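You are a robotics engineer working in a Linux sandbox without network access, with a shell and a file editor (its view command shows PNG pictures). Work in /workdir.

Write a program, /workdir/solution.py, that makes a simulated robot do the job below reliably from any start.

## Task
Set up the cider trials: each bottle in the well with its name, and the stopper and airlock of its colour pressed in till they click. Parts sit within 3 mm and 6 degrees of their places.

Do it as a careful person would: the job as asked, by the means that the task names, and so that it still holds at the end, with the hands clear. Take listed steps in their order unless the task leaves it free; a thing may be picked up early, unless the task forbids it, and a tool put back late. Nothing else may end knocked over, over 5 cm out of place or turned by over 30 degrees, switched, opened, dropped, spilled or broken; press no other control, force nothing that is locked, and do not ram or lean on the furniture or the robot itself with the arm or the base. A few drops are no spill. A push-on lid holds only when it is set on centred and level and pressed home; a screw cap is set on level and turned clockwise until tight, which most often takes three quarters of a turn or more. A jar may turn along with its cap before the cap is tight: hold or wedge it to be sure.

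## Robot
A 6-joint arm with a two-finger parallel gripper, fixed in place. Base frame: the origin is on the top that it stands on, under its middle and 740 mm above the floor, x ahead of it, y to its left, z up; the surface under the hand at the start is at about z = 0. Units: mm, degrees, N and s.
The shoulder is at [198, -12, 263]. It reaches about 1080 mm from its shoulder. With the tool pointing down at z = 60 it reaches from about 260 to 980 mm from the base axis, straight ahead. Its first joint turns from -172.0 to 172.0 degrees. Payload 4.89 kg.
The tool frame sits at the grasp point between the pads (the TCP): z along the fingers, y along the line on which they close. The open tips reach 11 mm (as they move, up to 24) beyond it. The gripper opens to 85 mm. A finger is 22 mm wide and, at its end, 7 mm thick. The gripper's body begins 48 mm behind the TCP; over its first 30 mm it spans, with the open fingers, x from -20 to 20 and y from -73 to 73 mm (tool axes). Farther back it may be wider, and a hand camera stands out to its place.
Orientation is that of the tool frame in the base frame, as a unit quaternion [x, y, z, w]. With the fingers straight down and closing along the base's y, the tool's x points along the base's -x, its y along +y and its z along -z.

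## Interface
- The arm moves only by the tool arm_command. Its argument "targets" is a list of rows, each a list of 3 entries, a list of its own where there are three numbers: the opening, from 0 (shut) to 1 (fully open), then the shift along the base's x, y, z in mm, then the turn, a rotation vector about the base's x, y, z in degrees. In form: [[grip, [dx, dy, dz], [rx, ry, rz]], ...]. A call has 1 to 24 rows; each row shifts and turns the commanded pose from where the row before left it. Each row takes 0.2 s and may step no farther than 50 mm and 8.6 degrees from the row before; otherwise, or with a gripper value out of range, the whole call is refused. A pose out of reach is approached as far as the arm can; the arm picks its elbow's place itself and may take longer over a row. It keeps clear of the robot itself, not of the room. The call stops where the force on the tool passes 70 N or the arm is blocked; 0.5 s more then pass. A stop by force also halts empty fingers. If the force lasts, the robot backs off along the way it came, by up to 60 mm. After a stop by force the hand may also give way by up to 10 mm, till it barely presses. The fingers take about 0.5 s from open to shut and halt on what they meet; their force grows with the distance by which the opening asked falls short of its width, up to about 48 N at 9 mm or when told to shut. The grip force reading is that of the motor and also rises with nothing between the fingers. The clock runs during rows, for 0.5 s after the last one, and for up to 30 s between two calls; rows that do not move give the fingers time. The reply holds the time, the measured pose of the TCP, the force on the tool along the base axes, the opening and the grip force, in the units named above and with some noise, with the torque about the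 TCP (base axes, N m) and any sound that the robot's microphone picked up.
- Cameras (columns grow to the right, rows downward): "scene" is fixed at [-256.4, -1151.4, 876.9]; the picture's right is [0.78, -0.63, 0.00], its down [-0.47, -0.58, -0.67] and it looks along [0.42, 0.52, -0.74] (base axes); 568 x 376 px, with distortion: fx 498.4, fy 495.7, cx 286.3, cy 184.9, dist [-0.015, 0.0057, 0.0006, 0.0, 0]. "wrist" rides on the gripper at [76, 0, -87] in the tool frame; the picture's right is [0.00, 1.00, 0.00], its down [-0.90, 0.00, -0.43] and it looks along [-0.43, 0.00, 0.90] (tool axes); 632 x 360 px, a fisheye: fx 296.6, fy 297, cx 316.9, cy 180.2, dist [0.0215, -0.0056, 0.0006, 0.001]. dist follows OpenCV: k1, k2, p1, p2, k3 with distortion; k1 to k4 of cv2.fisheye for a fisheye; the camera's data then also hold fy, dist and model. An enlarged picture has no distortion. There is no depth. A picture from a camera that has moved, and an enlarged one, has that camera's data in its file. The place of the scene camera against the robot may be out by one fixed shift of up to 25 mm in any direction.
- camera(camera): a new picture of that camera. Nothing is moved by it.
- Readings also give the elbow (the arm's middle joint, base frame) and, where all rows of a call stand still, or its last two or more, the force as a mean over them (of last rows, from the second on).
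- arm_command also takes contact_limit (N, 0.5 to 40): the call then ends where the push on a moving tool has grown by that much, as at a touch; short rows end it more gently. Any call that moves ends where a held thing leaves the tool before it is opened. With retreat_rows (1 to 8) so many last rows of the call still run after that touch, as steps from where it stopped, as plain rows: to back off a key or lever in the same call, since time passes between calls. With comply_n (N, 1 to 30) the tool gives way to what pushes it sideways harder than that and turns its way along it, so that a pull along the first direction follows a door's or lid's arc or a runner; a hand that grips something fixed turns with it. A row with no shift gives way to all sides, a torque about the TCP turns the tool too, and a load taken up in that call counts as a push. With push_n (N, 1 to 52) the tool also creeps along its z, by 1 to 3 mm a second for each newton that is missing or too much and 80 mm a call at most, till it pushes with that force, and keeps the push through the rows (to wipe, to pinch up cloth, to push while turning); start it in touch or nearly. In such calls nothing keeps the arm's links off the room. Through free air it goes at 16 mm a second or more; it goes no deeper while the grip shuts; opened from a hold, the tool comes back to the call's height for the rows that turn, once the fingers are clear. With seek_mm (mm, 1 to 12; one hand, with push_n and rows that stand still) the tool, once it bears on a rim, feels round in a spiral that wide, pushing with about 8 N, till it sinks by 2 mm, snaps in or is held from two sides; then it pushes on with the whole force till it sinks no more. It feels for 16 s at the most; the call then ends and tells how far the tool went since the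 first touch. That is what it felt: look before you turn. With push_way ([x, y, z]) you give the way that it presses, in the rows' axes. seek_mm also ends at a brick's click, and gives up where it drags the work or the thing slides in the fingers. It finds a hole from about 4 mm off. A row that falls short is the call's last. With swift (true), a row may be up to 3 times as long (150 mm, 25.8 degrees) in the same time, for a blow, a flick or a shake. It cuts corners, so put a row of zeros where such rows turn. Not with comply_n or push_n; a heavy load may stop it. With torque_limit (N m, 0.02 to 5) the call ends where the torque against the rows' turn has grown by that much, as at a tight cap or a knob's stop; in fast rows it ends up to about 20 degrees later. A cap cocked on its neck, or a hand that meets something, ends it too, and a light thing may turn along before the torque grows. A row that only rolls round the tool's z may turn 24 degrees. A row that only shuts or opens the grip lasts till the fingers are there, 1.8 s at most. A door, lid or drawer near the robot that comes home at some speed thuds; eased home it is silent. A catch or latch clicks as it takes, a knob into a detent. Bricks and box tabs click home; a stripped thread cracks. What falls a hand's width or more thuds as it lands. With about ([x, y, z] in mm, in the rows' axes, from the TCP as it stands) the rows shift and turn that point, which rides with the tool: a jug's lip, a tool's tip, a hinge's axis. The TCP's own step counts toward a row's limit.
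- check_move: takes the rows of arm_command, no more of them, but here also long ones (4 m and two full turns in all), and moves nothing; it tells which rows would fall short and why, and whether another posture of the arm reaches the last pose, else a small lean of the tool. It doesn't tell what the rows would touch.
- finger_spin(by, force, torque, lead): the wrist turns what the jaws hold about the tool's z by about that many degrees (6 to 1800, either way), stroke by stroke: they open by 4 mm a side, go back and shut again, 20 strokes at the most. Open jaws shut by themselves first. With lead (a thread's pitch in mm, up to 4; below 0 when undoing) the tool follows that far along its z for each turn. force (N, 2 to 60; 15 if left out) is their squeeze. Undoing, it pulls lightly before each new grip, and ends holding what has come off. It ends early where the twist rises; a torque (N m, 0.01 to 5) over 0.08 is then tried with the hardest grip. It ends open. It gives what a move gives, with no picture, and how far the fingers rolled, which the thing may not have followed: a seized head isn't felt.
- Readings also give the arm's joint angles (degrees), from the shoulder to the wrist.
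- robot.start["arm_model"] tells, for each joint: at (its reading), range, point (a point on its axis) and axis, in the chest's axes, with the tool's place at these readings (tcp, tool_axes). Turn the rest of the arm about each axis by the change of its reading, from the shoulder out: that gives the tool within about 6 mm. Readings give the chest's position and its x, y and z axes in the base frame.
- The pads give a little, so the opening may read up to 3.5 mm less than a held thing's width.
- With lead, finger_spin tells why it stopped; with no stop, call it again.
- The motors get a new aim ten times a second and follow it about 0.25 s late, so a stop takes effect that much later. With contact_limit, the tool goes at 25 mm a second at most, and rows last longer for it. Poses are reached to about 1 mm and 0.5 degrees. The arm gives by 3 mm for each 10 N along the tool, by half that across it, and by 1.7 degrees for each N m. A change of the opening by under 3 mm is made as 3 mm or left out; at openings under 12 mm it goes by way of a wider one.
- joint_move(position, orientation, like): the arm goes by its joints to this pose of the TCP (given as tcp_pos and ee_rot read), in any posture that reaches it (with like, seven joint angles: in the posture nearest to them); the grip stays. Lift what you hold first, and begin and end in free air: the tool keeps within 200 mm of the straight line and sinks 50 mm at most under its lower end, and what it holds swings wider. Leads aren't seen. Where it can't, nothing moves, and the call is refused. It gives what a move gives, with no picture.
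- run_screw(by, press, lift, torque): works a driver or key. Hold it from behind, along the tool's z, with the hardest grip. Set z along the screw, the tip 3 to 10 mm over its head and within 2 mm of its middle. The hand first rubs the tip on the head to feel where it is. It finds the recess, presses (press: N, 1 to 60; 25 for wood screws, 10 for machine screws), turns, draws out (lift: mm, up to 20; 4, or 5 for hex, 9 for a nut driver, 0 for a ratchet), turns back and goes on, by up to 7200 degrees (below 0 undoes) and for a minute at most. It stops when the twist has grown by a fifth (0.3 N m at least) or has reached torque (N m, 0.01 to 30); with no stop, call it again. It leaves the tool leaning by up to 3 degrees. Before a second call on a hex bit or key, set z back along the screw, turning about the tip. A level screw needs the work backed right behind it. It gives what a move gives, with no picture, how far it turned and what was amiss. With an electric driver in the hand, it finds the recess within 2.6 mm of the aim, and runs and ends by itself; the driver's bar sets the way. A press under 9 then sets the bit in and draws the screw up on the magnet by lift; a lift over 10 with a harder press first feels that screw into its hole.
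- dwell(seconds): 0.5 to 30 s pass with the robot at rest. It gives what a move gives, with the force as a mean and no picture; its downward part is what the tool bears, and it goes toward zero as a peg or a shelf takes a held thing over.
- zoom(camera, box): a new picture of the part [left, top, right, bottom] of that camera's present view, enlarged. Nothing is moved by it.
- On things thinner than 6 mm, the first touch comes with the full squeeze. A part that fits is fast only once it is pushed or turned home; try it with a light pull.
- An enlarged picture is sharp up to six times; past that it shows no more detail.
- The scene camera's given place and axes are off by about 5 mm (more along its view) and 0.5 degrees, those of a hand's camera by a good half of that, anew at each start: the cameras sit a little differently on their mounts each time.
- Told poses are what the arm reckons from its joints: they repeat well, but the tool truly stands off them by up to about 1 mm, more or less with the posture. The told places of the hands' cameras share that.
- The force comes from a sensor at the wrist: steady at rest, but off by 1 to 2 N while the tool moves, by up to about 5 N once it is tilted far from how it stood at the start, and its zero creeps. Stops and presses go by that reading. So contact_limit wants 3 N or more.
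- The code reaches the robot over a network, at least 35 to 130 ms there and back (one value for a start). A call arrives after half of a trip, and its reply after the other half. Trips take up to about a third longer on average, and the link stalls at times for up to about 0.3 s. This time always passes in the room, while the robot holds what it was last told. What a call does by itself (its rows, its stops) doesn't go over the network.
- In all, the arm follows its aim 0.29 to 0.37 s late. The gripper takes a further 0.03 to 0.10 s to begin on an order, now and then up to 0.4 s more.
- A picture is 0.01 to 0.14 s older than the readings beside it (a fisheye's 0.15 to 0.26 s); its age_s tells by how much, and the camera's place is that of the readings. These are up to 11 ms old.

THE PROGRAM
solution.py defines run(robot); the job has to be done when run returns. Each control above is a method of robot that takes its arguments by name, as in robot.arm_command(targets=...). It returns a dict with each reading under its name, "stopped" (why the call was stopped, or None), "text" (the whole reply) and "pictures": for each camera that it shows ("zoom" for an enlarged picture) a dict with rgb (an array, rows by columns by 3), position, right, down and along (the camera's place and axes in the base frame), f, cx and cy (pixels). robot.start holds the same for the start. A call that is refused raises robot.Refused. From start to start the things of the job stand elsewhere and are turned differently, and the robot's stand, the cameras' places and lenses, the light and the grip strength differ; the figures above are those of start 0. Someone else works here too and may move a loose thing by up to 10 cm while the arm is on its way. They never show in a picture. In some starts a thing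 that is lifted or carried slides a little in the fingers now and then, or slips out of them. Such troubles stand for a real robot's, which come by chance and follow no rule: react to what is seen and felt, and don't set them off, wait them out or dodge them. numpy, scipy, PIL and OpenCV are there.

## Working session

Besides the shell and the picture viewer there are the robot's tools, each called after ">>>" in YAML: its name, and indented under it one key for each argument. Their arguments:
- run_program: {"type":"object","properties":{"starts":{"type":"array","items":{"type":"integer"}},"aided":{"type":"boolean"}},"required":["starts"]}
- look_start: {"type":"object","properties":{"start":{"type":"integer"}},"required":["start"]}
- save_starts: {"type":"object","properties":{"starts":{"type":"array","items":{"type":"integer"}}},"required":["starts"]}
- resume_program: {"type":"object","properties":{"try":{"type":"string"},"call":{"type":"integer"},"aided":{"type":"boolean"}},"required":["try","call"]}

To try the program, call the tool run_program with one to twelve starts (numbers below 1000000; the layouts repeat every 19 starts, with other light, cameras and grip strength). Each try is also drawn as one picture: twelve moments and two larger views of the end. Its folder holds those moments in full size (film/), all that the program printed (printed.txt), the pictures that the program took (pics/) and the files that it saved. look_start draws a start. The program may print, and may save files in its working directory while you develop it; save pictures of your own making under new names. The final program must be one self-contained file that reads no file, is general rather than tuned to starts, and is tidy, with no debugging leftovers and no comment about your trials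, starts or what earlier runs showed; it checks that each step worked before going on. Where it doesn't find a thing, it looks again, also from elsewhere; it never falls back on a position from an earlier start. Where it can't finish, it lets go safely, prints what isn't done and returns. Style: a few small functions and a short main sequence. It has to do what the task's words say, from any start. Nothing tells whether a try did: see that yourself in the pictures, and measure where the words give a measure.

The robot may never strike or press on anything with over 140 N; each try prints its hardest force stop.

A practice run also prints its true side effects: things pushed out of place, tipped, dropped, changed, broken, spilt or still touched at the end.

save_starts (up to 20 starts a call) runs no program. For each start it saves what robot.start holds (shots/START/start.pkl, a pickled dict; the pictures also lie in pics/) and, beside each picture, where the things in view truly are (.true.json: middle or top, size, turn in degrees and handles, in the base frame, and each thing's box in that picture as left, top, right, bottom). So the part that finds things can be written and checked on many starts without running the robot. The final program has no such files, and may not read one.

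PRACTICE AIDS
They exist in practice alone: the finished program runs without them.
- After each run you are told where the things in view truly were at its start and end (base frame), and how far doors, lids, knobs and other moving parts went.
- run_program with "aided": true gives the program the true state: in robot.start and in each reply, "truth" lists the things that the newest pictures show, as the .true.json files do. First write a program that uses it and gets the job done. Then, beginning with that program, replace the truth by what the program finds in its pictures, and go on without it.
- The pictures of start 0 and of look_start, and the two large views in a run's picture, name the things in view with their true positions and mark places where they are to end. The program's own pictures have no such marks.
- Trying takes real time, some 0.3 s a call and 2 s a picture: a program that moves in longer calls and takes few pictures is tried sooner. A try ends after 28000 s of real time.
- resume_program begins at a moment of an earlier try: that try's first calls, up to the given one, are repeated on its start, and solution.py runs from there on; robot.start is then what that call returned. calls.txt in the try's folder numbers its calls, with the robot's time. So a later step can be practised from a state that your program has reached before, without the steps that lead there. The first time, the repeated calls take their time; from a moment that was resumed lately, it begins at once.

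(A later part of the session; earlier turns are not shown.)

```bash
cd /workdir; cat src/d_arm.py src/e_plan.py
```

```text
# ---------------------------------------------------------------- driving the arm and its camera

STILL = np.zeros((1, 6))
AIM = 20.0      # what is looked at lies this far above the camera's axis, clear of the fingers


def difference(start, end):
    """The shift and the turn that lead from one pose to the other."""
    turn = Rotation.from_matrix(end[..., :3, :3] @ np.swapaxes(start[..., :3, :3], -1, -2))
    return np.concatenate([end[..., :3, 3] - start[..., :3, 3], turn.as_rotvec(degrees=True)], -1)


def rows_needed(steps, stride=46.0):
    return np.maximum(np.linalg.norm(steps[..., :3], axis=-1) / stride, np.linalg.norm(steps[..., 3:], axis=-1) / 8)


def split(step, stride=46.0):
    count = int(rows_needed(step, stride)) + 1
    return np.tile(step / count, (count, 1))


class Arm:
    """The arm with its hand camera, and what they last reported."""

    def __init__(self, robot):
        self.robot, self.opening, self.clicks = robot, FULL_OPENING, 0
        self.lens = robot.camera(camera="wrist")["pictures"]["wrist"]
        self.note(robot.start)

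    def note(self, reply):
        self.pose = shifted(turned(Rotation.from_quat(reply["ee_rot"]).as_rotvec(degrees=True)), reply["tcp_pos"])
        self.joints = np.delete(reply["joint angles"], 2)
        self.force = np.array(reply.get("mean force", reply["contact_force"]))
        self.width = reply["gripper_width"]
        self.holding = reply["grasp_force"] > 3 and self.width > 10
        self.blocked = "blocked" in str(reply.get("stopped"))
        self.clicks += "snap" in str(reply.get("heard"))

    def send(self, steps, **options):
        """Runs the steps; tells whether they ran to their end."""
        rows = [[self.opening / FULL_OPENING, step[:3].tolist(), step[3:].tolist()] for step in steps]
        for first in range(0, len(rows), 24):
            reply = self.robot.arm_command(targets=rows[first:first + 24], **options)
            self.note(reply)
            if reply["stopped"] or "out of reach" in reply["text"]:
                return False
        return True

    def rest(self, rows=3):
        self.send(np.repeat(STILL, rows, 0))

    def set_jaws(self, opening):
        self.opening = float(np.clip(opening, 0, FULL_OPENING))
        self.rest()

    def move(self, pose, stride=46.0, **options):
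        """Goes straight to the pose; tells whether it got there."""
        return self.send(np.vstack([split(difference(self.pose, pose), stride), STILL]), **options)

    def settle(self, pose):
        """Goes straight to a pose in free air and trims what is left."""
        for _ in range(3):
            if not self.move(pose, 25):
                raise Trouble("the hand was stopped")
            if np.abs(difference(self.pose, pose)).max() < 0.5:
                return

    def follow(self, route):
        poses = [self.pose]
        for start, end in zip(route, route[1:]):
            fine = forward(np.linspace(start, end, 21))[0]
            count = int(np.ceil(20 * rows_needed(difference(fine[:-1], fine[1:])).max() - 0.01))
            poses += list(forward(np.linspace(start, end, count + 1))[0][1:])
        steps = [split(difference(a, b), 49) for a, b in zip(poses, poses[1:])]
        if not self.send(np.vstack(steps + [STILL])):
            if self.blocked:
                reached = np.argmin(rows_needed(difference(self.pose, np.array(poses))))
                self.move(poses[max(reached - 1, 0)], 20)
            raise Trouble("the arm was stopped on its way")

    def picture(self, point, radius):
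        """An enlarged picture of the hand camera that shows a ball round the point."""
        camera = self.pose @ CAMERA
        x, y, z = (point - camera[:3, 3]) @ camera[:3, :3]
        off_axis = np.arctan2(np.hypot(x, y), z) * unit(np.array([x, y]))
        middle = np.array([self.lens["cx"], self.lens["cy"]]) + self.lens["f"] * off_axis
        half = max(self.lens["f"] * np.arctan(radius / np.linalg.norm((x, y, z))), 40)
        size = np.array(self.lens["rgb"].shape[1::-1])
        box = np.r_[np.clip(middle - half, 0, size - 40), np.clip(middle + half, 40, size)]
        picture = self.robot.zoom(camera="wrist", box=[int(edge) for edge in box])["pictures"]["zoom"]
        return {**picture, "fingers": [apply(self.pose, hull) for hull in finger_hulls(self.width)]}


def vantage_points(world, joints, points, distance, wanted=UP, right=None, apart=()):
    """Postures, best first, from which the camera sees the points from about the wanted direction."""
    centre = points.mean(0)
    leans = grid(*[np.arange(-60, 61, 10)] * 2)
    directions = unit(np.column_stack([np.tan(np.radians(leans)), np.ones(len(leans))]))
    eyes = centre + distance * directions
    cost = angle(directions, wanted) + 120 * world.hides(points, eyes[:, None]).mean(1)
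    for eye in apart:
        cost += 4 * np.maximum(32 - angle(directions, eye - centre), 0)
    rights = heading(np.arange(0.0, 360, 20))
    cameras = frame(eyes[:, None], -directions[:, None], rights) @ turned((-AIM, 0, 0))
    postures = inverse(cameras @ np.linalg.inv(CAMERA))
    cost = cost[:, None] + 0.1 * np.abs(postures - joints).max(-1) + (0 if right is None else 0.4 * angle(rights, right))
    best = np.argsort(cost, axis=None)[:np.isfinite(cost).sum()][:900]
    postures, eyes = postures.reshape(-1, 6)[best], eyes[best // len(rights)]
    _, balls, radii = forward(postures)
    sight = np.linspace(eyes, centre, 12, axis=1)[:, 1:, None]
    unblocked = (np.linalg.norm(sight - balls[:, None], axis=-1) - radii).min((1, 2)) > 35
    return postures[unblocked & (clearance(replace(world, floor=CRUISE_HEIGHT), postures, FULL_OPENING) > 26)]


# ---------------------------------------------------------------- choosing a grasp

ROLLS = turned(np.outer(np.arange(0, 360, 15), UP))
BACK_OFF, HOVER, SHOVE = 55.0, 30.0, 85.0
EASY = 45.0     # a transfer that costs no more than this is good enough


@dataclass(frozen=True, eq=False)
class Grasp:
    """Where the hand is when it takes a part or lets go of it, and how wide it opens there."""
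    cost: float
    tool: np.ndarray
    width: float
    opening: float


@lru_cache
def grips(kind, hold):
    """Batches, best first, of tool poses in the part's frame that pinch this stretch of it, with their costs."""
    radius, low, high = hold
    tip = tip_reach(2 * radius)
    lean, height, depth = grid(np.arange(-180, 180, 10), np.linspace(low - 3, high + 3, 7), (4, 7, 11)).T
    along = heading(lean)[:, (1, 2, 0)] * (1, 1, -1)
    tools = frame(np.outer(height, UP) + (depth - tip)[:, None] * along, along, np.cross((0, 1, 0), along))
    x, _, z = np.moveaxis(apply(np.linalg.inv(tools), np.outer(np.arange(low, high), UP)), -1, 0)
    contact = ramp(np.minimum.reduce([11 - abs(x), tip - z, z - tip + 37]), 0, 7).sum(1)
    sweep = grid(np.arange(-13, 14, 2), [radius + 0.3], tip - np.arange(-2, 60, 2), [0])
    balls = np.vstack([sweep, hand_balls(2 * radius + 0.6)])
    gaps = Part(kind, "", np.eye(4)).distance(apply(tools, balls[:, :3])) - balls[:, 3]
    end_on = ramp(angle((tools @ CAMERA)[:, :3, 3], UP) - 12 * (kind is AIRLOCK), 30, 12)
    seat_out_of_sight = (lean > 55) | (lean < -95)
    cost = 50 / np.clip(contact, 1, 15) + 8 * end_on + 3 * seat_out_of_sight + (kind is BOTTLE) * 0.3 * abs(lean)
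    order = [index for index in np.argsort(cost) if contact[index] > 2.5 and gaps[index].min() > 0]
    return [(tools[batch], cost[batch]) for batch in np.array_split(order, len(order) // 120 + 1)]


def crowding(world, tools, shifts, opening, least):
    """A cost for each tool pose that grows as the gaps on its way shrink, infinite if one is below the least."""
    gaps = np.array([clearance(world, inverse(shifted(tools, shift)), opening) for shift in shifts])
    return np.where(gaps.min(0) > least, np.sum(16 / np.maximum(gaps, 1) + 8 * np.maximum(1 - gaps, 0), 0), np.inf)


def access(world, part, in_part, width, least=1.2):
    """For each grip the best grasp round the part's axis, with room to open, to back off and to lift."""
    world = world.changed(drop=[part])
    tools = part.pose @ ROLLS @ in_part[:, None]
    joints = inverse(tools)
    slack = np.minimum(joints - JOINT_RANGE[0], JOINT_RANGE[1] - joints).min(-1)
    cost = (0.08 * angle(tools[..., :3, 2], -UP) + 6 * ramp(joints[..., 2], 40, 8) + 15 * ramp(slack, 5, 0)
            + 6 * ramp(abs(joints[..., 4] - 80), 35, 60) + 3 * ramp(abs(joints[..., 5]), 140, 170))
    cost = np.where(np.isnan(cost), np.inf, cost)
    for lifts in ([0], [25, part.kind.entry + HOVER + 15]):
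        live = np.isfinite(cost)
        cost[live] += crowding(world, tools[live], np.outer(lifts, UP), width, least)
    live = np.isfinite(cost) & (cost <= np.sort(cost)[:, 7:8])
    backs = np.multiply.outer((0, -20, -BACK_OFF), tools[live][:, :3, 2])
    plays, extra = np.array([16, 10, 6]), np.full((3, *cost.shape), np.inf)
    extra[:, live] = [60 / play + crowding(world, tools[live], backs, width + play, least) for play in plays]
    cost += extra.min(0)
    return [Grasp(cost[best], tools[best], width, width + plays[extra.argmin(0)[best]])
            for best in enumerate(cost.argmin(1))]


def best_transfer(world, part, targets):
    """The best grasp for taking the part to one of the targets: (cost, grasp, target)."""
    best = np.inf, None, None
    for hold in part.kind.holds:
        if best[0] < EASY or abs(hold[1] * np.hypot(*part.axis[:2])) > 45:
            continue
        for in_part, costs in grips(part.kind, hold):
            picks = access(world, part, in_part, 2 * hold[0]) if costs[0] + 12 < best[0] else []
            usable = [index for index, pick in enumerate(picks) if costs[index] + pick.cost + 5 < best[0]]
            for target in targets if usable else ():
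                for index, place in zip(usable, access(world, target, in_part[usable], 2 * hold[0])):
                    if costs[index] + picks[index].cost + place.cost < best[0]:
                        best = costs[index] + picks[index].cost + place.cost, picks[index], target
    return best


def spare_places(world, part):
    """Ways to set the part down on the two clearest patches of table that the arm reaches with ease."""
    others = replace(world.changed(drop=[part]), floor=-np.inf)
    spots = apply(world.fixtures["rack"], grid(np.arange(-300, 381, 20), np.arange(-220, 141, 20), [20]))
    away = (spots - SHOULDER)[:, :2]
    marks = (np.minimum(others.distance(spots), 110) - 0.15 * np.maximum(abs(np.hypot(*away.T) - 600) - 80, 0)
             - 0.3 * np.maximum(-away[:, 0], 0) - 0.03 * np.linalg.norm(spots - part.centre, axis=1))
    first = spots[np.argmax(marks)]
    second = spots[np.argmax(marks - 100 * (np.linalg.norm(spots - first, axis=1) < 150))]
    upright = [(part.kind.half_length, UP)]
    lying = [(part.kind.rings[:, 1].max(), heading(yaw)) for yaw in np.arange(0.0, 360, 90)]
    stances = {BOTTLE: upright, STOPPER: upright + lying, AIRLOCK: lying}[part.kind]
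    return [part.at(frame((*spot[:2], height), axis)) for spot in (first, second) for height, axis in stances]


def best_shove(world, part):
    """Where the shut fingertips come down beside a part, and the way that they push it into the open."""
    others, surface = world.changed(drop=[part]), part.surface()
    things = replace(others, floor=-np.inf)
    leans = unit(np.vstack([-UP, circle(0.3, -UP, 8), circle(0.7, -UP, 8)]))
    hands = (frame(-TIP * leans, leans)[:, None] @ ROLLS[::2]).reshape(-1, 4, 4)
    best = np.inf, None, None
    for way in circle(SHOVE, 0, 16):
        room = [things.distance(surface + share * way).min() for share in (0, 0.25, 0.5, 0.75, 1)]
        overhead = things.distance((part.centre + way + 100 * UP)[None])[0]
        brink = apply(np.linalg.inv(world.fixtures["rack"]), surface + way)[:, 1].min() - TABLE_FRONT
        gain = min(room[-1], 50) + 0.5 * min(overhead, 120) + min(brink, 170) - 5 * (min(room[0], 5) - min(*room, 5))
        behind = ((surface - part.centre) @ unit(way)).min() - 15
        tools = shifted(hands, np.r_[part.centre[:2], surface[:, 2].min() + 10] + behind * unit(way))
        cost = (crowding(world, tools, [0 * UP, 25 * UP, BACK_OFF * UP], 0, 1.2) - gain
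                + crowding(others, tools, [way / 3, way * 2 / 3, way, way + BACK_OFF * UP], 0, 1.2))
        best = min(best, (cost.min(), tools[cost.argmin()], way), key=lambda shove: shove[0])
    if best[0] == np.inf:
        raise Trouble("the fingers can't get at it")
    return best[1:]
```

```bash
cd /workdir; cat src/g_job.py
```

```text
# ---------------------------------------------------------------- handling a part

TOUCH, HARDEST_PRESS = 8.0, 56.0
SQUEEZE = 6.0   # how far the jaws close past a part's width; a full squeeze would fling it if it slipped
TRIES = 9       # goes at one part before it is given up


def backed(tool, distance=BACK_OFF):
    return shifted(tool, -distance * tool[:3, 2])


def near(part, home, proud=6.0):
    offset = part.centre - home.centre
    return np.hypot(*offset[:2]) < 8 and -6 < offset[2] < proud and angle(part.axis, home.axis) < 9


def sight_part(bench, part, spread=(5, 5, 1)):
    """Measures a resting part from where the hand is; gives it and the share of its outline that was seen."""
    view = bench.view(part.centre, part.kind.half_length + 30)
    lean = 0.3 if angle(part.axis, UP) < 1 else 4
    return fit_part(part, [view], bench.world, (*spread, lean, lean, lean), 7, shifted(np.eye(4), part.centre))


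def pick(bench, part, grasp):
    """Checks from just before it that the part is there, takes it and lifts it."""
    arm = bench.arm
    arm.set_jaws(grasp.opening)
    bench.go([inverse(backed(grasp.tool))])
    seen, support = sight_part(bench, part)
    if support < 0.4 or np.linalg.norm(seen.centre - part.centre) > 7:
        raise Trouble("it is no longer where it was")
    tool = bench.note(seen).pose @ np.linalg.inv(part.pose) @ grasp.tool
    arm.settle(backed(tool))
    arm.move(tool, contact_limit=TOUCH)
    short = np.linalg.norm(difference(arm.pose, tool)[:3])
    held = seen.at(np.linalg.inv(arm.pose) @ seen.pose)
    if short < 3:
        arm.set_jaws(grasp.width - max(SQUEEZE, grasp.width / 7))
    if short >= 3 or not -8 < arm.width - grasp.width < 4 or not arm.holding:
        arm.set_jaws(grasp.opening)
        arm.move(backed(tool), 20)
        raise Trouble("the fingers didn't get hold of it")
    held.pose[1, 3] = 0
    bench.held, bench.held_width, bench.world = held, grasp.width, bench.world.changed(drop=[part])
    if not arm.move(shifted(arm.pose, (part.kind.entry + HOVER) * UP), 15):
        raise Trouble("it didn't come up with the hand")


def measure_held(bench, view):
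    """Finds how the part sits in the fingers; it may have slid and swung between the pads."""
    def fit(shift, swing, spread):
        start = tool @ shifted(turned((0, swing, 0)), shift) @ held.pose
        return fit_outline([view], outline, start, bench.world, spread, 6, tool @ shifted(np.eye(4), (0, 0, 12)))

    tool, held, width = bench.arm.pose, bench.held, bench.arm.width
    outline = partial(pinched_outline, held, tool, min(width / bench.held_width, 1) if held.kind is STOPPER else 1)
    pose, support = fit((0, 0, 0), 0, (2, 2, 1.5, 1, 4, 1))
    if support < 0.6 or np.abs(difference(tool @ held.pose, pose)).max() > 3:
        tries = [fit((x, 0, z), swing, (6, 2, 6, 1, 12, 1)) for x, z, swing in grid((-6, 0, 6), (0, 7), (-15, 0, 15))]
        slid = max(tries, key=lambda pair: pair[1])
        if slid[1] > max(0.55, 0.22 + 0.78 * support):
            pose, support = slid
    if support < 0.2 or not bench.arm.holding:
        raise Trouble("it isn't seen in the fingers")
    if support > 0.42:
        bench.held = held.at(np.linalg.inv(tool) @ pose)


def measure_seat(bench, view, target):
    """The target, shifted to where the picture shows the well, the bottle's mouth or the stopper; and how well."""
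    world = bench.world.changed(add=[bench.in_hand()])
    if target.kind is BOTTLE:
        before = world.fixtures["rack"]
        after, support = fit_fixture("rack", before, [view], world, 5, spread=(2, 2, 0.5, 0.1, 0.1, 0.2))
    else:
        seat = world.parts[KINDS[KINDS.index(target.kind) - 1], target.colour]
        before = seat.pose
        after, support = fit_outline([view], partial(part_outline, seat), before, world.changed(drop=[seat]),
                                     (2, 2, 0.5, 0.4, 0.4, 0.1), 5)
    shift = apply(after @ np.linalg.inv(before), target.centre[None])[0] - target.centre
    return target.at(shifted(target.pose, shift * (1, 1, 0) * (support > 0.3))), support


def placings(bench, target):
    """The grasps, best first, with which the part, as it sits in the fingers, can be let go at the target."""
    in_part = turned(np.outer((0, 5, 10), UP)) @ np.linalg.inv(bench.held.pose)
    grasps = access(bench.world, target, in_part, bench.held_width, -2.5)
    return sorted((grasp for grasp in grasps if grasp.cost < np.inf), key=lambda grasp: grasp.cost)


def hover(bench, target):
    """Brings the held part over the target; gives the grasp with which it is to be let go there."""
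    grasps = placings(bench, target)
    if not grasps:
        raise Trouble("there is no room for the hand there")
    return grasps[bench.go([inverse(shifted(grasp.tool, (target.kind.entry + HOVER) * UP)) for grasp in grasps])]


def tool_for(bench, target):
    """The tool's pose, turned as little as may be, that puts the held part at the target."""
    return frame(target.centre, target.axis, bench.in_hand().pose[:3, 0]) @ np.linalg.inv(bench.held.pose)


def sight_seat(bench, target):
    """From one picture of the held part and its seat: the tool's pose at the seat, and how well that was seen."""
    below, radius = {BOTTLE: (72, 170), STOPPER: (18, 48), AIRLOCK: (20, 85)}[target.kind]
    view = bench.view(bench.in_hand().centre - below * UP, radius)
    measure_held(bench, view)
    seat, support = measure_seat(bench, view, target)
    return tool_for(bench, seat), support


def aim(bench, target):
    """Lines the held part up with its seat, looking again from lower down if need be; gives the tool's pose there."""
    arm, entry = bench.arm, target.kind.entry
    tool, support = sight_seat(bench, target)
    arm.settle(shifted(tool, (entry + HOVER) * UP))
    if support < 0.5:
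        arm.move(shifted(tool, (entry + 10) * UP), contact_limit=TOUCH)
        tool, _ = max((tool, support), sight_seat(bench, target), key=lambda pair: pair[1])
        arm.settle(shifted(tool, (entry + 12) * UP))
    return tool


def enter(arm, tool):
    """Lowers the part into its seat, feeling round if it keeps meeting the rim; tells whether it went in."""
    for _ in range(2):
        arm.move(shifted(tool, -9 * UP), contact_limit=TOUCH)
        if arm.pose[2, 3] - tool[2, 3] < 5.5:
            break
    else:
        arm.send(np.repeat(STILL, 3, 0), push_n=14, seek_mm=5, push_way=[0, 0, -1])
    left = difference(tool, arm.pose)
    return -7 < left[2] < 5.5 and np.hypot(*left[:2]) < 6.5


def press(arm):
    """Pushes down step by step till there is a click or the force is high, then eases off."""
    clicks, start, rest, steps = arm.clicks, arm.pose[2, 3], arm.force[2], 0
    while arm.clicks == clicks and steps < 12 and arm.force[2] - rest < HARDEST_PRESS - TOUCH:
        steps += 1
        if not arm.send(np.array([[0, 0, -2.0, 0, 0, 0]])):
            return
    arm.send(split(np.array([0, 0, 2.0 * steps - (start - arm.pose[2, 3]) + 1, 0, 0, 0]), 6))


def release(bench, opening):
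    """Opens the fingers and draws them back the way they point."""
    arm, part = bench.arm, bench.in_hand()
    arm.set_jaws(opening)
    bench.held = None
    arm.move(backed(arm.pose), 20)
    return part


def stands_in_seat(bench, home):
    sight_seat(bench, home)
    return near(bench.in_hand(), home, 8)


def insert(bench, home):
    """Puts the held part into its seat and presses it; tells whether it clicked, if it has to."""
    arm, clicks, opening = bench.arm, bench.arm.clicks, bench.arm.opening
    for _ in range(3):
        grasp = hover(bench, home)
        entered = enter(arm, aim(bench, home))
        if entered and home.kind is not BOTTLE and arm.clicks == clicks:
            arm.set_jaws(0)
            press(arm)
        fast = entered if home.kind is BOTTLE else arm.clicks > clicks
        if fast or entered and stands_in_seat(bench, home):
            release(bench, grasp.opening)
            bench.note(home)
            return fast
        arm.opening = opening
        arm.move(shifted(arm.pose, HOVER * UP), 15)
    raise Trouble("it doesn't go in")


def press_from_above(bench, part, home):
    """Presses a part that stands in its seat with the shut fingertips; tells whether it is fast."""
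    arm = bench.arm
    tips = frame((part.kind.half_length + TIP) * UP, -UP)
    tool = access(bench.world, part, tips[None], 0)[0].tool
    bench.go([inverse(backed(tool, HOVER))])
    arm.set_jaws(0)
    arm.settle(backed(tool, 10))
    arm.move(backed(tool, -8), contact_limit=TOUCH)
    clicks = arm.clicks
    press(arm)
    proud = arm.pose[2, 3] - (home.pose @ tips)[2, 3]
    arm.move(backed(tool, HOVER), 15)
    arm.set_jaws(FULL_OPENING / 2)
    return arm.clicks > clicks or abs(proud) < 3


def put_down(bench, target):
    grasp = hover(bench, target)
    part = bench.in_hand()
    measure_held(bench, bench.view(part.centre, part.kind.half_length + 25))
    tool = tool_for(bench, target)
    bench.arm.settle(shifted(tool, HOVER * UP))
    bench.arm.move(shifted(tool, -4 * UP), contact_limit=5)
    bench.note(release(bench, grasp.opening))


def set_aside(bench, part, most_tilt=180):
    """Moves a part to a clear patch of the table, where it can be taken anew; tells whether that was possible."""
    places = [place for place in spare_places(bench.world, part) if angle(place.axis, UP) < most_tilt]
    _, grasp, target = best_transfer(bench.world, part, places)
    if grasp is not None:
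        pick(bench, part, grasp)
        put_down(bench, target)
    return grasp is not None


def shove(bench, part):
    """Pushes a part that the open fingers can't get round with the shut fingertips."""
    arm = bench.arm
    tool, way = best_shove(bench.world, part)
    arm.set_jaws(0)
    bench.go([inverse(shifted(tool, BACK_OFF * UP))])
    if arm.move(tool, contact_limit=TOUCH):
        arm.move(shifted(tool, way), contact_limit=TOUCH)
    bench.note(part.at(shifted(part.pose, (arm.pose - tool)[:3, 3] * (0.8, 0.8, 0))))
    arm.move(shifted(arm.pose, BACK_OFF * UP), 20)
    arm.set_jaws(FULL_OPENING / 2)


def set_down_anywhere(bench):
    """Sets the held part down on a clear patch, or else right below."""
    arm = bench.arm
    try:
        put_down(bench, min(spare_places(bench.world, bench.held),
                            key=lambda place: min([np.inf] + [grasp.cost for grasp in placings(bench, place)])))
    except Trouble:
        if arm.holding:
            arm.move(shifted(arm.pose, -arm.pose[2, 3] * UP), contact_limit=5)
            bench.note(release(bench, arm.width + 12))


def recover(bench):
    """After trouble: sets down what is still in the fingers, or looks where it has fallen."""
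    if bench.held is not None and bench.arm.holding:
        set_down_anywhere(bench)
    if bench.held is not None:
        bench.held = None
        with suppress(Trouble):
            survey(bench)


# ---------------------------------------------------------------- the job

def is_home(bench, home):
    seen, support = sight_part(bench, home)
    return support > 0.35 and near(seen, home)


def make_room(bench, part):
    """Moves a part that can't be taken home from where it lies, or else the neighbour that is in the way."""
    neighbours = [other for other in bench.loose_parts() if other is not part and other.distance(part.surface()).min() < 35]
    if not set_aside(bench, part) and not any(set_aside(bench, locate(bench, *other.key)) for other in neighbours):
        shove(bench, part)


def install(bench, kind, colour):
    """One go at bringing a part home; tells whether it is there now."""
    home = bench.world.home(kind, colour)
    part = locate(bench, kind, colour)
    if near(part, home, 6 if kind is BOTTLE else kind.entry):
        return kind is BOTTLE or press_from_above(bench, part, home) and is_home(bench, home)
    for other in bench.loose_parts():
        if other is not part and home.distance(other.surface()).min() < 3:
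            make_room(bench, locate(bench, *other.key))
            return False
    if kind is STOPPER and angle(part.axis, UP) > 45 and bench.tries[part.key] < TRIES - 2 and set_aside(bench, part, 1):
        return False
    _, grasp, _ = best_transfer(bench.world, part, [home])
    if grasp is None:
        make_room(bench, part)
        return False
    pick(bench, part, grasp)
    return insert(bench, home) and is_home(bench, home)


def next_part(bench):
    """What to try next: kind by kind, the farthest first, and what has failed after the others."""
    ready = [(kind, colour) for index, kind in enumerate(KINDS) for colour in COLOURS
             if (kind, colour) not in bench.done and bench.tries[kind, colour] < TRIES
             and all((below, colour) in bench.done for below in KINDS[:index])]
    return min(ready, default=None,
               key=lambda key: (KINDS.index(key[0]), bench.tries[key], -np.linalg.norm(bench.world.home(*key).centre)))


def check_rack(bench):
    """Looks at the rack from in front; what is not seen at home there counts as not done."""
    rack = bench.world.fixtures["rack"]
    bench.face(apply(rack, np.array([[0, 0, 230.0]])), 330, wanted=rack[:3, :3] @ (0, -1, 1), right=-rack[:3, 0])
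    for colour in COLOURS:
        for kind in reversed(KINDS):
            if (kind, colour) in bench.done and is_home(bench, bench.world.home(kind, colour)):
                break
            bench.done.discard((kind, colour))


def work(bench):
    while key := next_part(bench):
        bench.tries[key] += 1
        try:
            if install(bench, *key):
                bench.done.add(bench.note(bench.world.home(*key)).key)
        except Trouble as trouble:
            print(f"{key[1]} {key[0].name}: {trouble}")
            recover(bench)


def run(robot):
    bench = Bench(robot)
    try:
        first_survey(bench)
        while next_part(bench):
            work(bench)
            check_rack(bench)
    except Trouble as trouble:
        print(f"Stopped: {trouble}")
    for kind, colour in itertools.product(KINDS, COLOURS):
        if (kind, colour) not in bench.done:
            print(f"Not done: the {colour} {kind.name} is not home.")
```

```bash
cd /workdir; cat src/f_look.py; cat dev/trace.py dev/mk.sh dev/sub.py; ls runs | tail -20
```

```text
# ---------------------------------------------------------------- keeping track of the table

SURVEY = ((-280, 0.2), (-130, -0.35), (20, 0.2), (170, -0.35), (320, 0.2))      # place along the rack, lean
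RACK_LOOKS = (((0.45, 0), 90), ((0, -0.45), 180), ((-0.45, 0), 270), ((0, 0.2), 0))     # lean, turn
MOUNT_SPREAD = (3, 3, 4, 0.5, 0.5, 0.5)
SURE = {BOTTLE: 0.42, STOPPER: 0.55, AIRLOCK: 0.5}      # least mark of a part that is seen from near by


class Bench:
    """The arm, and what it knows of the table."""

    def __init__(self, robot):
        self.arm, self.world = Arm(robot), World({}, {}, {})
        self.wood, self.mount, self.surveys = None, np.eye(4), 0
        self.held, self.held_width = None, 0.0      # the part in the fingers, in the tool's frame
        self.done, self.tries = set(), Counter()

    def note(self, part):
        self.world = self.world.changed(add=[part])
        return part

    def loose_parts(self):
        return [part for key, part in self.world.parts.items() if key not in self.done]

    def in_hand(self):
        return self.held.at(self.arm.pose @ self.held.pose)

    def go(self, postures):
        """Goes to the first of the postures to which there is a free way; tells which that was."""
        for index, joints in enumerate(postures[:6]):
            route = find_route(self.world, self.arm.joints, joints, self.arm.width, self.held)
            if route is not None:
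                self.arm.follow(route)
                return index
        raise Trouble("there is no free way for the arm")

    def view(self, point, radius):
        return View(self.arm.picture(point, radius), self.wood, self.mount)

    def face(self, points, distance, unhidden=(), **wishes):
        self.go(vantage_points(self.world.changed(drop=unhidden), self.arm.joints, points, distance, **wishes))


def sweep(bench):
    """Wide pictures along the table, each time from other directions."""
    rack, pictures, turn = bench.world.fixtures["rack"], [], bench.surveys
    bench.surveys += 1
    for x, lean in SURVEY:
        spot = apply(rack, np.array([[x, 0, 40.0]]))
        wanted = rack[:3, :3] @ (-x / 1500 + (0, 0.25, -0.25)[turn % 3], lean if turn % 2 == 0 else -0.15 - lean, 1)
        with suppress(Trouble):
            bench.face(spot, 560, wanted=wanted, right=-rack[:3, 0])
            pictures.append(bench.arm.picture(spot[0], 450))
    if len(pictures) < 3:
        raise Trouble("the camera could not be brought over the table")
    bench.wood = wood_tone(np.vstack([picture["rgb"].reshape(-1, 3) for picture in pictures]))
    return [View(picture, bench.wood, bench.mount) for picture in pictures]


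def measure_rack(bench, wide):
    """Measures the rack from all sides, and with it how the camera sits on its mount."""
    rack, close = bench.world.fixtures["rack"], []
    plates = apply(rack, grid(WELLS, [-30], [RACK_TOP]))
    for lean, turn in RACK_LOOKS:
        bench.face(plates, 340, wanted=rack[:3, :3] @ (*lean, 1), right=rack[:3, :3] @ heading(turn))
        close.append(bench.view(plates[1], 165))
    rack, _ = fit_fixture("rack", rack, close, bench.world, mount_spread=MOUNT_SPREAD)
    rack, support = fit_fixture("rack", rack, close + wide, bench.world, 6, mount_spread=MOUNT_SPREAD)
    if support < 0.6:
        raise Trouble("the rack was not made out")
    bench.world.fixtures["rack"], bench.mount = rack, close[0].mount


def find_fixtures(bench, views):
    for name, span, step, reach in (("leaflet", 500, 20, 20), ("board", 420, 10, 10)):
        pose, _ = find_fixture(name, views, bench.world.fixtures["rack"][:3, 3], span, step)
        pose, support = fit_fixture(name, pose, views, bench.world, reach)
        if support > 0.25:
            bench.world.fixtures[name] = pose


def find_parts(bench, views):
    for kind, colour in itertools.product(SEARCH_ORDER, COLOURS):
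        if (kind, colour) not in bench.done:
            part, mark = find_part(kind, colour, views, bench.world, bench.world.fixtures["rack"][:3, 3], 520)
            bench.world = bench.world.changed(drop=[Part(kind, colour, None)])
            if mark > SURE[kind] - 0.15:
                bench.note(part)


def survey(bench):
    """Finds everything anew that is not home yet."""
    views = sweep(bench)
    find_fixtures(bench, views)
    find_parts(bench, views)


def find_rack(bench):
    """Finds the rack with the scene camera, then with the hand camera; gives the wide pictures."""
    scene = View(bench.arm.robot.camera(camera="scene")["pictures"]["scene"])
    axis = scene.told[:3, 2]
    rack, _ = find_fixture("rack", [scene], scene.eye - axis * scene.eye[2] / axis[2], 400, 14)
    bench.world = World({"rack": rack, "leaflet": find_fixture("leaflet", [scene], rack[:3, 3], 500, 20)[0]}, {}, {})
    views = sweep(bench)
    rack, _ = find_fixture("rack", views, rack[:3, 3], 150 * bench.surveys, 12)
    bench.world = World({**bench.world.fixtures, "rack": rack}, {}, well_colours(views, rack))
    find_fixtures(bench, views)
    measure_rack(bench, views)
    return views


def first_survey(bench):
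    for _ in range(3):
        try:
            views = find_rack(bench)
        except Trouble as trouble:
            print(f"Looking again: {trouble}")
        else:
            find_fixtures(bench, views)
            return find_parts(bench, views)
    raise Trouble("the rack was not found")


def has_moved(part, view, world):
    """Whether the picture shows the part's known place, and the part isn't there."""
    points = part.surface()
    if np.mean(view.shows(points) & ~world.changed(drop=[part]).hides(points, view.eye)) < 0.8:
        return False
    return fit_part(part, [view], world, (3, 3, 2, 4, 4, 4), 4)[1] < 0.22


def look_closely(bench, part, least_mark):
    """Measures a part from two sides: (the part if it is still there, whether things round it have moved)."""
    views, eyes = [], [part.centre + UP] if part.centre[2] > 60 else []
    for _ in range(2):
        bench.face(part.surface()[::3], 290 + part.kind.half_length / 2, [part], apart=eyes)
        views.append(bench.view(part.centre, part.kind.half_length + 45))
        eyes.append(views[-1].eye)
    around = bench.view(part.centre, 260)
    found, mark = find_part(part.kind, part.colour, views, bench.world, part.centre, 35)
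    if mark < least_mark:
        return None, True
    bench.note(found)
    return found, any(has_moved(other, around, bench.world) for other in bench.loose_parts() if other is not found)


def locate(bench, kind, colour):
    """The part as it lies now; the whole table is searched again if it or a neighbour has gone."""
    for attempt in range(3):
        expected = bench.world.parts.get((kind, colour), bench.world.home(kind, colour))
        part, unsettled = look_closely(bench, expected, SURE[kind] - 0.05 * attempt)
        if part is not None and (attempt or not unsettled):
            return part
        survey(bench)
    raise Trouble("it was not found")


# ---- development tracing (not part of the program)
import pickle as _pk, time as _tm, traceback as _tb
np.set_printoptions(precision=1,suppress=True,linewidth=200)
_NAMES={'red bottle':'sweet cider bottle','yellow bottle':'dry cider bottle','green bottle':'perry bottle'}
_truth={}; _log=open('trace.txt','w'); _fits=[]; _state={'n':0,'clock':0}
def _p(*a): print(f"[{_state['n']} {_state['clock']:.0f}s]",*a,file=_log,flush=True)
def _tr(part):
    t=_truth.get(_NAMES.get(str(part),str(part)))
    return f" err{part.centre-t['centre']} tilt{angle(part.axis,UP):.0f}/{t['tilt']}" if t else f' at{part.centre} tilt{angle(part.axis,UP):.0f}'
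class _Spy:
    def __init__(s,r): s._r=r; s.start=r.start; s.Refused=r.Refused
    def __getattr__(s,k):
        def f(**kw):
            r=getattr(s._r,k)(**kw); _state['n']+=1; _state['clock']=r.get('clock',_state['clock'])
            _state['g']=r.get('grasp_force',_state.get('g')); _truth.update({t['name']:t for t in r.get('truth',[])})
            if k=='arm_command':
                o={a:b for a,b in kw.items() if a!='targets'}; small=len(kw['targets'])<=3 and max(np.abs(t[1]).max() for t in kw['targets'])<7
                if o or r['stopped'] or r.get('heard') or 'leant' in r['text'] or 'out of reach' in r['text'] or (small and np.linalg.norm(r['contact_force'])>44):
                    _p('    cmd',o,r['tcp_pos'],'F',r['contact_force'],'w',r['gripper_width'],r['grasp_force'],r.get('heard') or '',(r['stopped'] or '')[:90].replace('the force on the tool changed by as much as was asked','TOUCH').split(';')[0], ' | '.join(l[:160] for l in r['text'].split('\n') if any(w in l for w in ('leant','out of reach','first touch'))))
            return r
        return f
def _wrap(name,show):
    f=globals()[name]
    def g(*a,**k):
        t=_tm.process_time()
        try: r=f(*a,**k)
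        except Trouble as e: _p(name,'TROUBLE',e); raise
        _p(name,show(r,*a),f'({_tm.process_time()-t:.1f}s)' if _tm.process_time()-t>3 else ''); return r
    globals()[name]=g
def _snap(tag,view,parts=(),extra=()):
    im=view.rgb.copy()
    for st in [part_outline(p,p.pose,view) for p in parts]+list(extra):
        for _,P,_ in st:
            for u in view.project(P[view.shows(P)]): cv2.circle(im,(int(u[0]*16),int(u[1]*16)),14,(0,255,255),-1,cv2.LINE_AA,4)
    cv2.imwrite(f"v{_state['n']:03d}_{tag}.jpg",im[:,:,::-1])
_last={}
_view=Bench.view
def _v(s,*a): _last['view']=_view(s,*a); return _last['view']
Bench.view=_v
_pic=Arm.picture
def _pi(s,*a):
    p=_pic(s,*a); _last['pic']=p; return p
Arm.picture=_pi
def _dump(tag,bench,**k):
    W=bench.world; P=lambda p:(p.kind.name,p.colour,p.pose) if isinstance(p,Part) else p
    pic=dict(_last['pic']); pic['rgb']=cv2.imencode('.png',pic['rgb'])[1]
    _pk.dump(dict(pic=pic,wood=bench.wood,mount=bench.mount,fixtures=W.fixtures,wells=W.wells,parts=[P(p) for p in W.parts.values()],held=P(bench.held),tool=bench.arm.pose,width=bench.arm.width,truth=dict(_truth),**{a:P(b) for a,b in k.items()}),open(f"d{_state['n']:03d}_{tag}.pkl",'wb'))
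_mh=measure_held
def measure_held(bench,view):
    _dump('held',bench); h0=bench.held; r=None
    try: _mh(bench,view)
    finally:
        d=difference(h0.pose,bench.held.pose); sup=fit_part(bench.in_hand(),[view],bench.world,(.1,)*6,2)[1]
        _p('  held',d,f'sup{sup:.2f} w{bench.arm.width} g{_state['g']}',_tr(bench.in_hand())); _snap('held',view,[bench.in_hand()])
_fp=fit_outline
def fit_outline(*a,**k):
    r=_fp(*a,**k); _last['sup']=r[1]; return r
_wrap('measure_seat',lambda r,b,v,t:f"{r[0].centre-t.centre} sup{r[1]:.2f}")
_wrap('sight_part',lambda r,b,p,*a:(_snap('sight',_last['view'],[r[0]]),_dump('sight',b,part=p),f'{p} moved{r[0].centre-p.centre} sup{r[1]:.2f}'+_tr(r[0]))[2])
_wrap('find_part',lambda r,k,c,*a:f'{c} {k.name} {r[1]:.2f}'+(_tr(r[0]) if r[0] else ''))
_hm=has_moved
def has_moved(p,v,w):
    _last['sup']=1; r=_hm(p,v,w)
    if _last['sup']<.35: _p('  has_moved',p,r,round(_last['sup'],2),_tr(p)); _snap('around',v,[p])
    return r
def _bt(r,w,p,t):
    if r[1] is None: return f'{p} NONE'
    G=np.linalg.inv(p.pose)@r[1].tool
    return f'{p} c{r[0]:.0f} w{r[1].width:.0f}+{r[1].opening-r[1].width:.0f} phi{angle(G[:3,2],-UP)*np.sign(-G[2,0]+1e-9):.0f} tilt{angle(r[1].tool[:3,2],-UP):.0f}'+(' ASIDE' if r[2].centre[2]<70 else '')
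_wrap('best_transfer',_bt)
_wrap('pick',lambda r,b,*a:f'w{b.arm.width} g{_state['g']} F{b.arm.force}')
_wrap('enter',lambda r,a,t:f'{r} left{(a.pose-t)[:3,3]} F{a.force}')
_wrap('insert',lambda r,*a:r); _wrap('put_down',lambda r,*a:''); _wrap('recover',lambda r,*a:''); _wrap('survey',lambda r,*a:'')
_wrap('press_from_above',lambda r,*a:r); _wrap('shove',lambda r,*a:''); _wrap('stands_in_seat',lambda r,*a:r); _wrap('check_rack',lambda r,b:len(b.done)); _wrap('hover',lambda r,*a:f'c{r.cost:.0f}')
_wrap('measure_rack',lambda r,b,w:f"sup{_last['sup']:.2f} {b.world.fixtures['rack'][:3,3]} {difference(np.eye(4),b.mount)} {b.world.wells}")
_wrap('install',lambda r,b,k,c:f'{c} {k.name} done={r}\n')
_run=run
def run(robot):
    try: _run(_Spy(robot))
    except Exception: _p(_tb.format_exc()); raise
    print('calls',_state['n'],'clock',_state['clock'],'cpu',round(_tm.process_time()))
#!/bin/bash
cd /workdir
if [ "$1" = final ]; then cat src/[a-z]_*.py > solution.py; else cat src/[a-z]_*.py dev/trace.py > solution.py; fi
python3 -m py_compile solution.py && wc -l solution.py
def sub(p,*pairs):
    p='/workdir/'+p; s=open(p).read()
    for a,b in zip(pairs[::2],pairs[1::2]):
        assert s.count(a)==1,(p,a,s.count(a)); s=s.replace(a,b)
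    open(p,'w').write(s)
def between(p,a,b,new):
    p='/workdir/'+p; s=open(p).read(); i=s.index(a); j=s.index(b,i+1) if b else len(s); open(p,'w').write(s[:i]+new+s[j:])
029_start47
029_start48
029_start49
030_start39
031_start39
032_start41
033_start48
034_start40
035_start50
035_start51
035_start52
035_start53
035_start54
035_start55
035_start56
035_start58
035_start59
035_start61
035_start67
035_start68
```

```bash
cd /workdir; grep -l "robot's body" runs/*/printed.txt runs/*/*/printed.txt 2>/dev/null; ls runs/035* | head -20; cat dev/summ.py
```

```text
runs/005_start1/printed.txt
runs/009_start1/printed.txt
runs/035_start50:
calls.txt
d029_sight.pkl
d035_held.pkl
d040_sight.pkl
d048_sight.pkl
d054_held.pkl
d059_sight.pkl
d068_sight.pkl
d075_held.pkl
d080_sight.pkl
d089_sight.pkl
d095_held.pkl
d109_sight.pkl
d118_sight.pkl
d126_held.pkl
d139_sight.pkl
d148_sight.pkl
d156_held.pkl
d171_sight.pkl
import sys,re,glob
for f in sorted(sum([glob.glob(f'/workdir/runs/{a}/trace.txt') for a in sys.argv[1:]],[])):
    L=open(f).read().split('\n'); print('==',f.split('/')[-2],'snaps',sum('snap' in l and 'cmd' in l for l in L),'Fsnap',[round(float(re.search(r'F \[.*?, .*?, (.*?)\]',l).group(1))) for l in L if ' snap' in l and 'cmd' in l])
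    for l in L:
        m=re.search(r'sup(\d\.\d+)',l); e=re.search(r'err\[(.*?)\]',l); bad=False
        if e: bad=max(abs(float(x)) for x in e.group(1).split())>4.5
        fp=re.search(r'find_part \w+ \w+ (\d\.\d+)',l)
        h=re.search(r'held \[(.*?)\]',l)
        if (re.search(r'MISHAP|stands_in|shove|leant|out of reach|TROUBLE.*|seek_mm|blocked|thud|done=False|NONE|ASIDE|has_moved.*True|press_from|Traceback|Error|enter False|insert False',l) and not re.search(r'(install|insert) TROUBLE',l)) or (m and float(m.group(1))<.5 and 'has_moved' not in l) or bad or (fp and float(fp.group(1))<.55) or (h and max(abs(float(x)) for x in h.group(1).split())>4):
            print('  ',l.replace("'push_n': 14, 'seek_mm': 5, 'push_way': [0, 0, -1]",'SEEK').replace('the tool went since the first touch','went').replace('stopped in row 3: it sank and bears again, or is held from two sides','SANK')[:170])
```

```bash
cd /workdir; grep -h "out of reach" runs/*/trace.txt runs/*/printed.txt | cut -c1-330 | head -30; grep -c "out of reach" runs/*/trace.txt | grep -v ":0"; grep -n "robot's body" runs/005_start1/printed.txt runs/009_start1/printed.txt | cut -c1-500; tail -8 runs/035_start59/calls.txt | cut -c1-600; tail -12 runs/035_start59/trace.txt | cut -c1-300
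```

```text
out of reach, approached as far as the arm can: row 3 (row 3: the arm would meet the robot's body; short by 13.0 mm and 0.0 
out of reach, approached as far as the arm can: row 3 (row 3: the arm would meet the robot's 
[373 948s]     cmd {} [172.6, 61.5, 303.3] F [-0.8, 0.8, 1.4] w 72.0 0.0   out of reach, approached as far as the arm can: row 7 (row 7: the arm would meet the robot's body; short by 21.0 mm and 3.0 degrees)
[291 568s]     cmd {} [153.9, -385.1, 650.1] F [-0.1, 0.2, 0.5] w 44.4 0.0   out of reach, approached as far as the arm can: row 19 (row 19: the arm would meet the robot's body; short by 36.0 mm and 7.0 degrees)
[279 512s]     cmd {} [206.8, -399.2, 625.2] F [-0.2, 1.3, 0.5] w 47.2 0.0   out of reach, approached as far as the arm can: row 18 (row 18: the arm would meet the robot's body; short by 35.0 mm and 5.0 degrees)
   EXTRA {'out of reach, approached as far as the arm can': "row 5 (row 5: the arm would meet the robot's body; short by 36.0 mm and 1.0 degrees)"} [98.5, -669.2, 251.8] [-112.3, 32.0, 0.0, 82.4, 92.3, 50.1, -120.5]
   EXTRA {'out of reach, approached as far as the arm can': "row 1 (row 1: the arm would meet the robot's body; short by 39.0 mm and 2.0 degrees)"} [98.7, -669.2, 251.9] [-112.2, 32.0, 0.0, 82.4, 92.3, 50.1, -120.5]
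   EXTRA {'out of reach, approached as far as the arm can': "row 1 (row 1: the arm would meet the robot's body; short by 40.0 mm and 2.0 degrees)"} [98.7, -669.2, 251.9] [-112.2, 32.0, 0.0, 82.4, 92.3, 50.1, -120.5]
   EXTRA {'out of reach, approached as far as the arm can': "row 1 (row 1: the arm would meet the robot's body; short by 40.0 mm and 2.0 degrees)"} [98.7, -669.2, 251.9] [-112.2, 32.0, 0.0, 82.4, 92.3, 50.1, -120.5]
   EXTRA {'out of reach, approached as far as the arm can': "row 1 (row 1: the arm would meet the robot's body; short by 6.0 mm and 0.0 degrees)"} [98.9, -669.4, 253.4] [-112.2, 31.9, 0.0, 82.3, 92.1, 50.1, -120.5]
runs/014_start1/trace.txt:2
runs/028_start21/trace.txt:1
runs/028_start26/trace.txt:1
runs/035_start59/trace.txt:1
runs/005_start1/printed.txt:11:   EXTRA {'out of reach, approached as far as the arm can': "row 5 (row 5: the arm would meet the robot's body; short by 36.0 mm and 1.0 degrees)"} [98.5, -669.2, 251.8] [-112.3, 32.0, 0.0, 82.4, 92.3, 50.1, -120.5]
runs/005_start1/printed.txt:12:   EXTRA {'out of reach, approached as far as the arm can': "row 1 (row 1: the arm would meet the robot's body; short by 39.0 mm and 2.0 degrees)"} [98.7, -669.2, 251.9] [-112.2, 32.0, 0.0, 82.4, 92.3, 50.1, -120.5]
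runs/005_start1/printed.txt:13:   EXTRA {'out of reach, approached as far as the arm can': "row 1 (row 1: the arm would meet the robot's body; short by 40.0 mm and 2.0 degrees)"} [98.7, -669.2, 251.9] [-112.2, 32.0, 0.0, 82.4, 92.3, 50.1, -120.5]
runs/005_start1/printed.txt:14:   EXTRA {'out of reach, approached as far as the arm can': "row 1 (row 1: the arm would meet the robot's body; short by 40.0 mm and 2.0 degrees)"} [98.7, -669.2, 251.9] [-112.2, 32.0, 0.0, 82.4, 92.3, 50.1, -120.5]
runs/005_start1/printed.txt:16:   EXTRA {'out of reach, approached as far as the arm can': "row 1 (row 1: the arm would meet the robot's body; short by 6.0 mm and 0.0 degrees)"} [98.9, -669.4, 253.4] [-112.2, 31.9, 0.0, 82.3, 92.1, 50.1, -120.5]
runs/009_start1/printed.txt:1:-20 -109 would fall short: row 4 (row 4: the arm would meet the robot's body; short by 14.0 mm and 0.0 degrees; no clear posture reaches the last pose from her
runs/009_start1/printed.txt:2:-5 -118 would fall short: row 4 (row 4: the arm would meet the robot's body; short by 27.0 mm and 0.0 degrees; no clear posture reaches the last pose from her
runs/009_start1/printed.txt:3:10 -115 would fall short: row 4 (row 4: the arm would meet the robot's body; short by 7.0 mm and 0.0 degrees; no clear posture reaches the last pose from here
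runs/009_start1/printed.txt:4:20 -109 would fall short: row 4 (row 4: the arm would meet the robot's body; short by 6.0 mm and 0.0 degrees; no clear posture reaches the last pose from here
runs/009_start1/printed.txt:5:30 -112 would fall short: row 4 (row 4: the arm would meet the robot's body; short by 5.0 mm and 0.0 degrees; no clear posture reaches the last pose from here
runs/009_start1/printed.txt:6:40 -118 would fall short: row 4 (row 4: the arm would meet the robot's body; short by 36.0 mm and 0.0 degrees; no clear posture reaches the last pose from her
runs/009_start1/printed.txt:7:50 -130 would fall short: row 4 (row 4: the arm would meet the robot's body; short by 47.0 mm and 0.0 degrees; no clear posture reaches the last pose from her
runs/009_start1/printed.txt:10:[-70.   0. 150. -40.  90.   0.] [233.57 -85.2  604.3 ] would fall short: row 7, 8, 9, 10, 11 (row 7: the arm would meet the robot's body; short by 22.0 mm and 6.0 degrees; no clear post
runs/009_start1/printed.txt:11:[-70.   0. 150.   0.  90.   0.] [181.85  56.89 508.12] would fall short: row 7, 8, 9, 10, 11 (row 7: the arm would meet the robot's body; short by 16.0 mm and 4.0 degrees; no clear post
runs/009_start1/printed.txt:12:[-70.   0. 150.  60.  90.   0.] [170.09  89.2  248.39] would fall short: row 9, 10, 11 (row 9: the arm would meet the robot's body; short by 36.0 mm and 7.0 degrees; no clear posture re
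runs/009_start1/printed.txt:16:[-70.   0. 157. -40.  90.   0.] [229.73 -74.65 587.93] would fall short: row 6, 7, 8, 9, 10, 11 (row 6: the arm would meet the robot's body; short by 30.0 mm and 8.0 degrees; no clear p
runs/009_start1/printed.txt:17:[-70.   0. 157.   0.  90.   0.] [174.38  77.4  510.89] would fall short: row 7, 8, 9, 10, 11 (row 7: the arm would meet the robot's body; short by 58.0 mm and 13.0 degrees; no clear pos
runs/009_start1/printed.txt:18:[-70.   0. 157.  60.  90.   0.] [151.88 139.21 257.3 ] would fall short: row 8, 9, 10, 11 (row 8: the arm would meet the robot's body; short by 19.0 mm and 3.0 degrees; no clear posture
runs/009_start1/printed.txt:22:[-70.   0. 162. -40.  90.   0.] [226.58 -66.   577.13] would fall short: row 6, 7, 8, 9, 10, 11 (row 6: the arm would meet the robot's body; short by 55.0 mm and 14.0 degrees; no clear 
runs/009_start1/printed.txt:23:[-70.   0. 162.   0.  90.   0.] [169.15  91.78 514.49] would fall short: row 6, 7, 8, 9, 10, 11 (row 6: the arm would meet the robot's body; short by 16.0 mm and 3.0 degrees; no clear p
runs/009_start1/printed.txt:24:[-70.   0. 162.  60.  90.   0.] [139.17 174.13 267.6 ] would fall short: row 8, 9, 10, 11 (row 8: the arm would meet the robot's body; short by 51.0 mm and 8.0 degrees; no clear posture
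runs/009_start1/printed.txt:25:[-70.   0. 162. 160.  90.   0.] [ 258.63 -154.02   69.69] would fall short: row 11 (row 11: the arm would meet the robot's body; short by 19.0 mm and 2.0 degrees; no clear posture reaches 
runs/009_start1/printed.txt:26:[-70.  40. 162. 200.  90.   0.] [ 260.42 -158.95  -20.4 ] would fall short: row 11 (row 11: the arm would meet the robot's body; short by 23.0 mm and 3.0 degrees; no clear posture reaches 
runs/009_start1/printed.txt:27:[-70.  40. 162. 240.  90.   0.] [ 307.06 -287.08   95.89] would fall short: row 11 (row 11: the arm would meet the robot's body; short by 18.0 mm and 3.0 degrees; no clear posture reaches 
272 499.1 s zoom
273 500.5 s arm_command
274 501.6 s arm_command
275 503.8 s arm_command
276 505.4 s arm_command
277 506.9 s arm_command
278 507.0 s zoom
279 512.0 s arm_command
[269 496s] measure_seat [0. 0. 0.] sup0.00 
[271 499s]     cmd {'contact_limit': 8.0} [221.0, -317.4, 220.0] F [-1.7, 0.6, -3.6] w 31.6 24.9   
[272 499s]   held [ 0.1 -0.3 -0.1 -0.  -1.9  0.1] sup0.79 w31.6 g24.9  at[ 204.4 -312.1  207. ] tilt2
[272 499s] measure_seat [0.2 0.9 0. ] sup0.74 
[275 504s]     cmd {'contact_limit': 8.0} [221.8, -315.6, 193.0] F [-1.5, 0.8, -7.2] w 31.6 23.8 snap stopped in row 1: TOUCH 
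[275 504s] enter True left[0.8 0.1 1.2] F[-1.5  0.8 -7.2] 
[277 507s] insert True 
[278 507s] sight_part red airlock moved[-1.   0.3  0.3] sup0.80 at[ 203.  -310.8  179.5] tilt0 
[278 507s] install red airlock done=True
 (7.0s)
[279 512s]     cmd {} [206.8, -399.2, 625.2] F [-0.2, 1.3, 0.5] w 47.2 0.0   out of reach, approached as far as the arm can: row 18 (row 18: the arm would meet the robot's body; short by 35.0 mm and 5.0 degrees)
[279 512s] check_rack TROUBLE the arm was stopped on its way
```

```bash
cd /workdir; ls runs/035_start59 | grep -v "^[dv][0-9]"; ls runs/035_start59/film; cat runs/035_start59/printed.txt
```

```text
calls.txt
film
film.png
pics
printed.txt
solution.py
trace.txt
00_0s.png
01_19s.png
02_61s.png
03_81s.png
04_105s.png
05_136s.png
06_173s.png
07_220s.png
08_283s.png
09_333s.png
10_415s.png
11_512s.png
Stopped: the arm was stopped on its way
calls 279 clock 512.0 cpu 91
```

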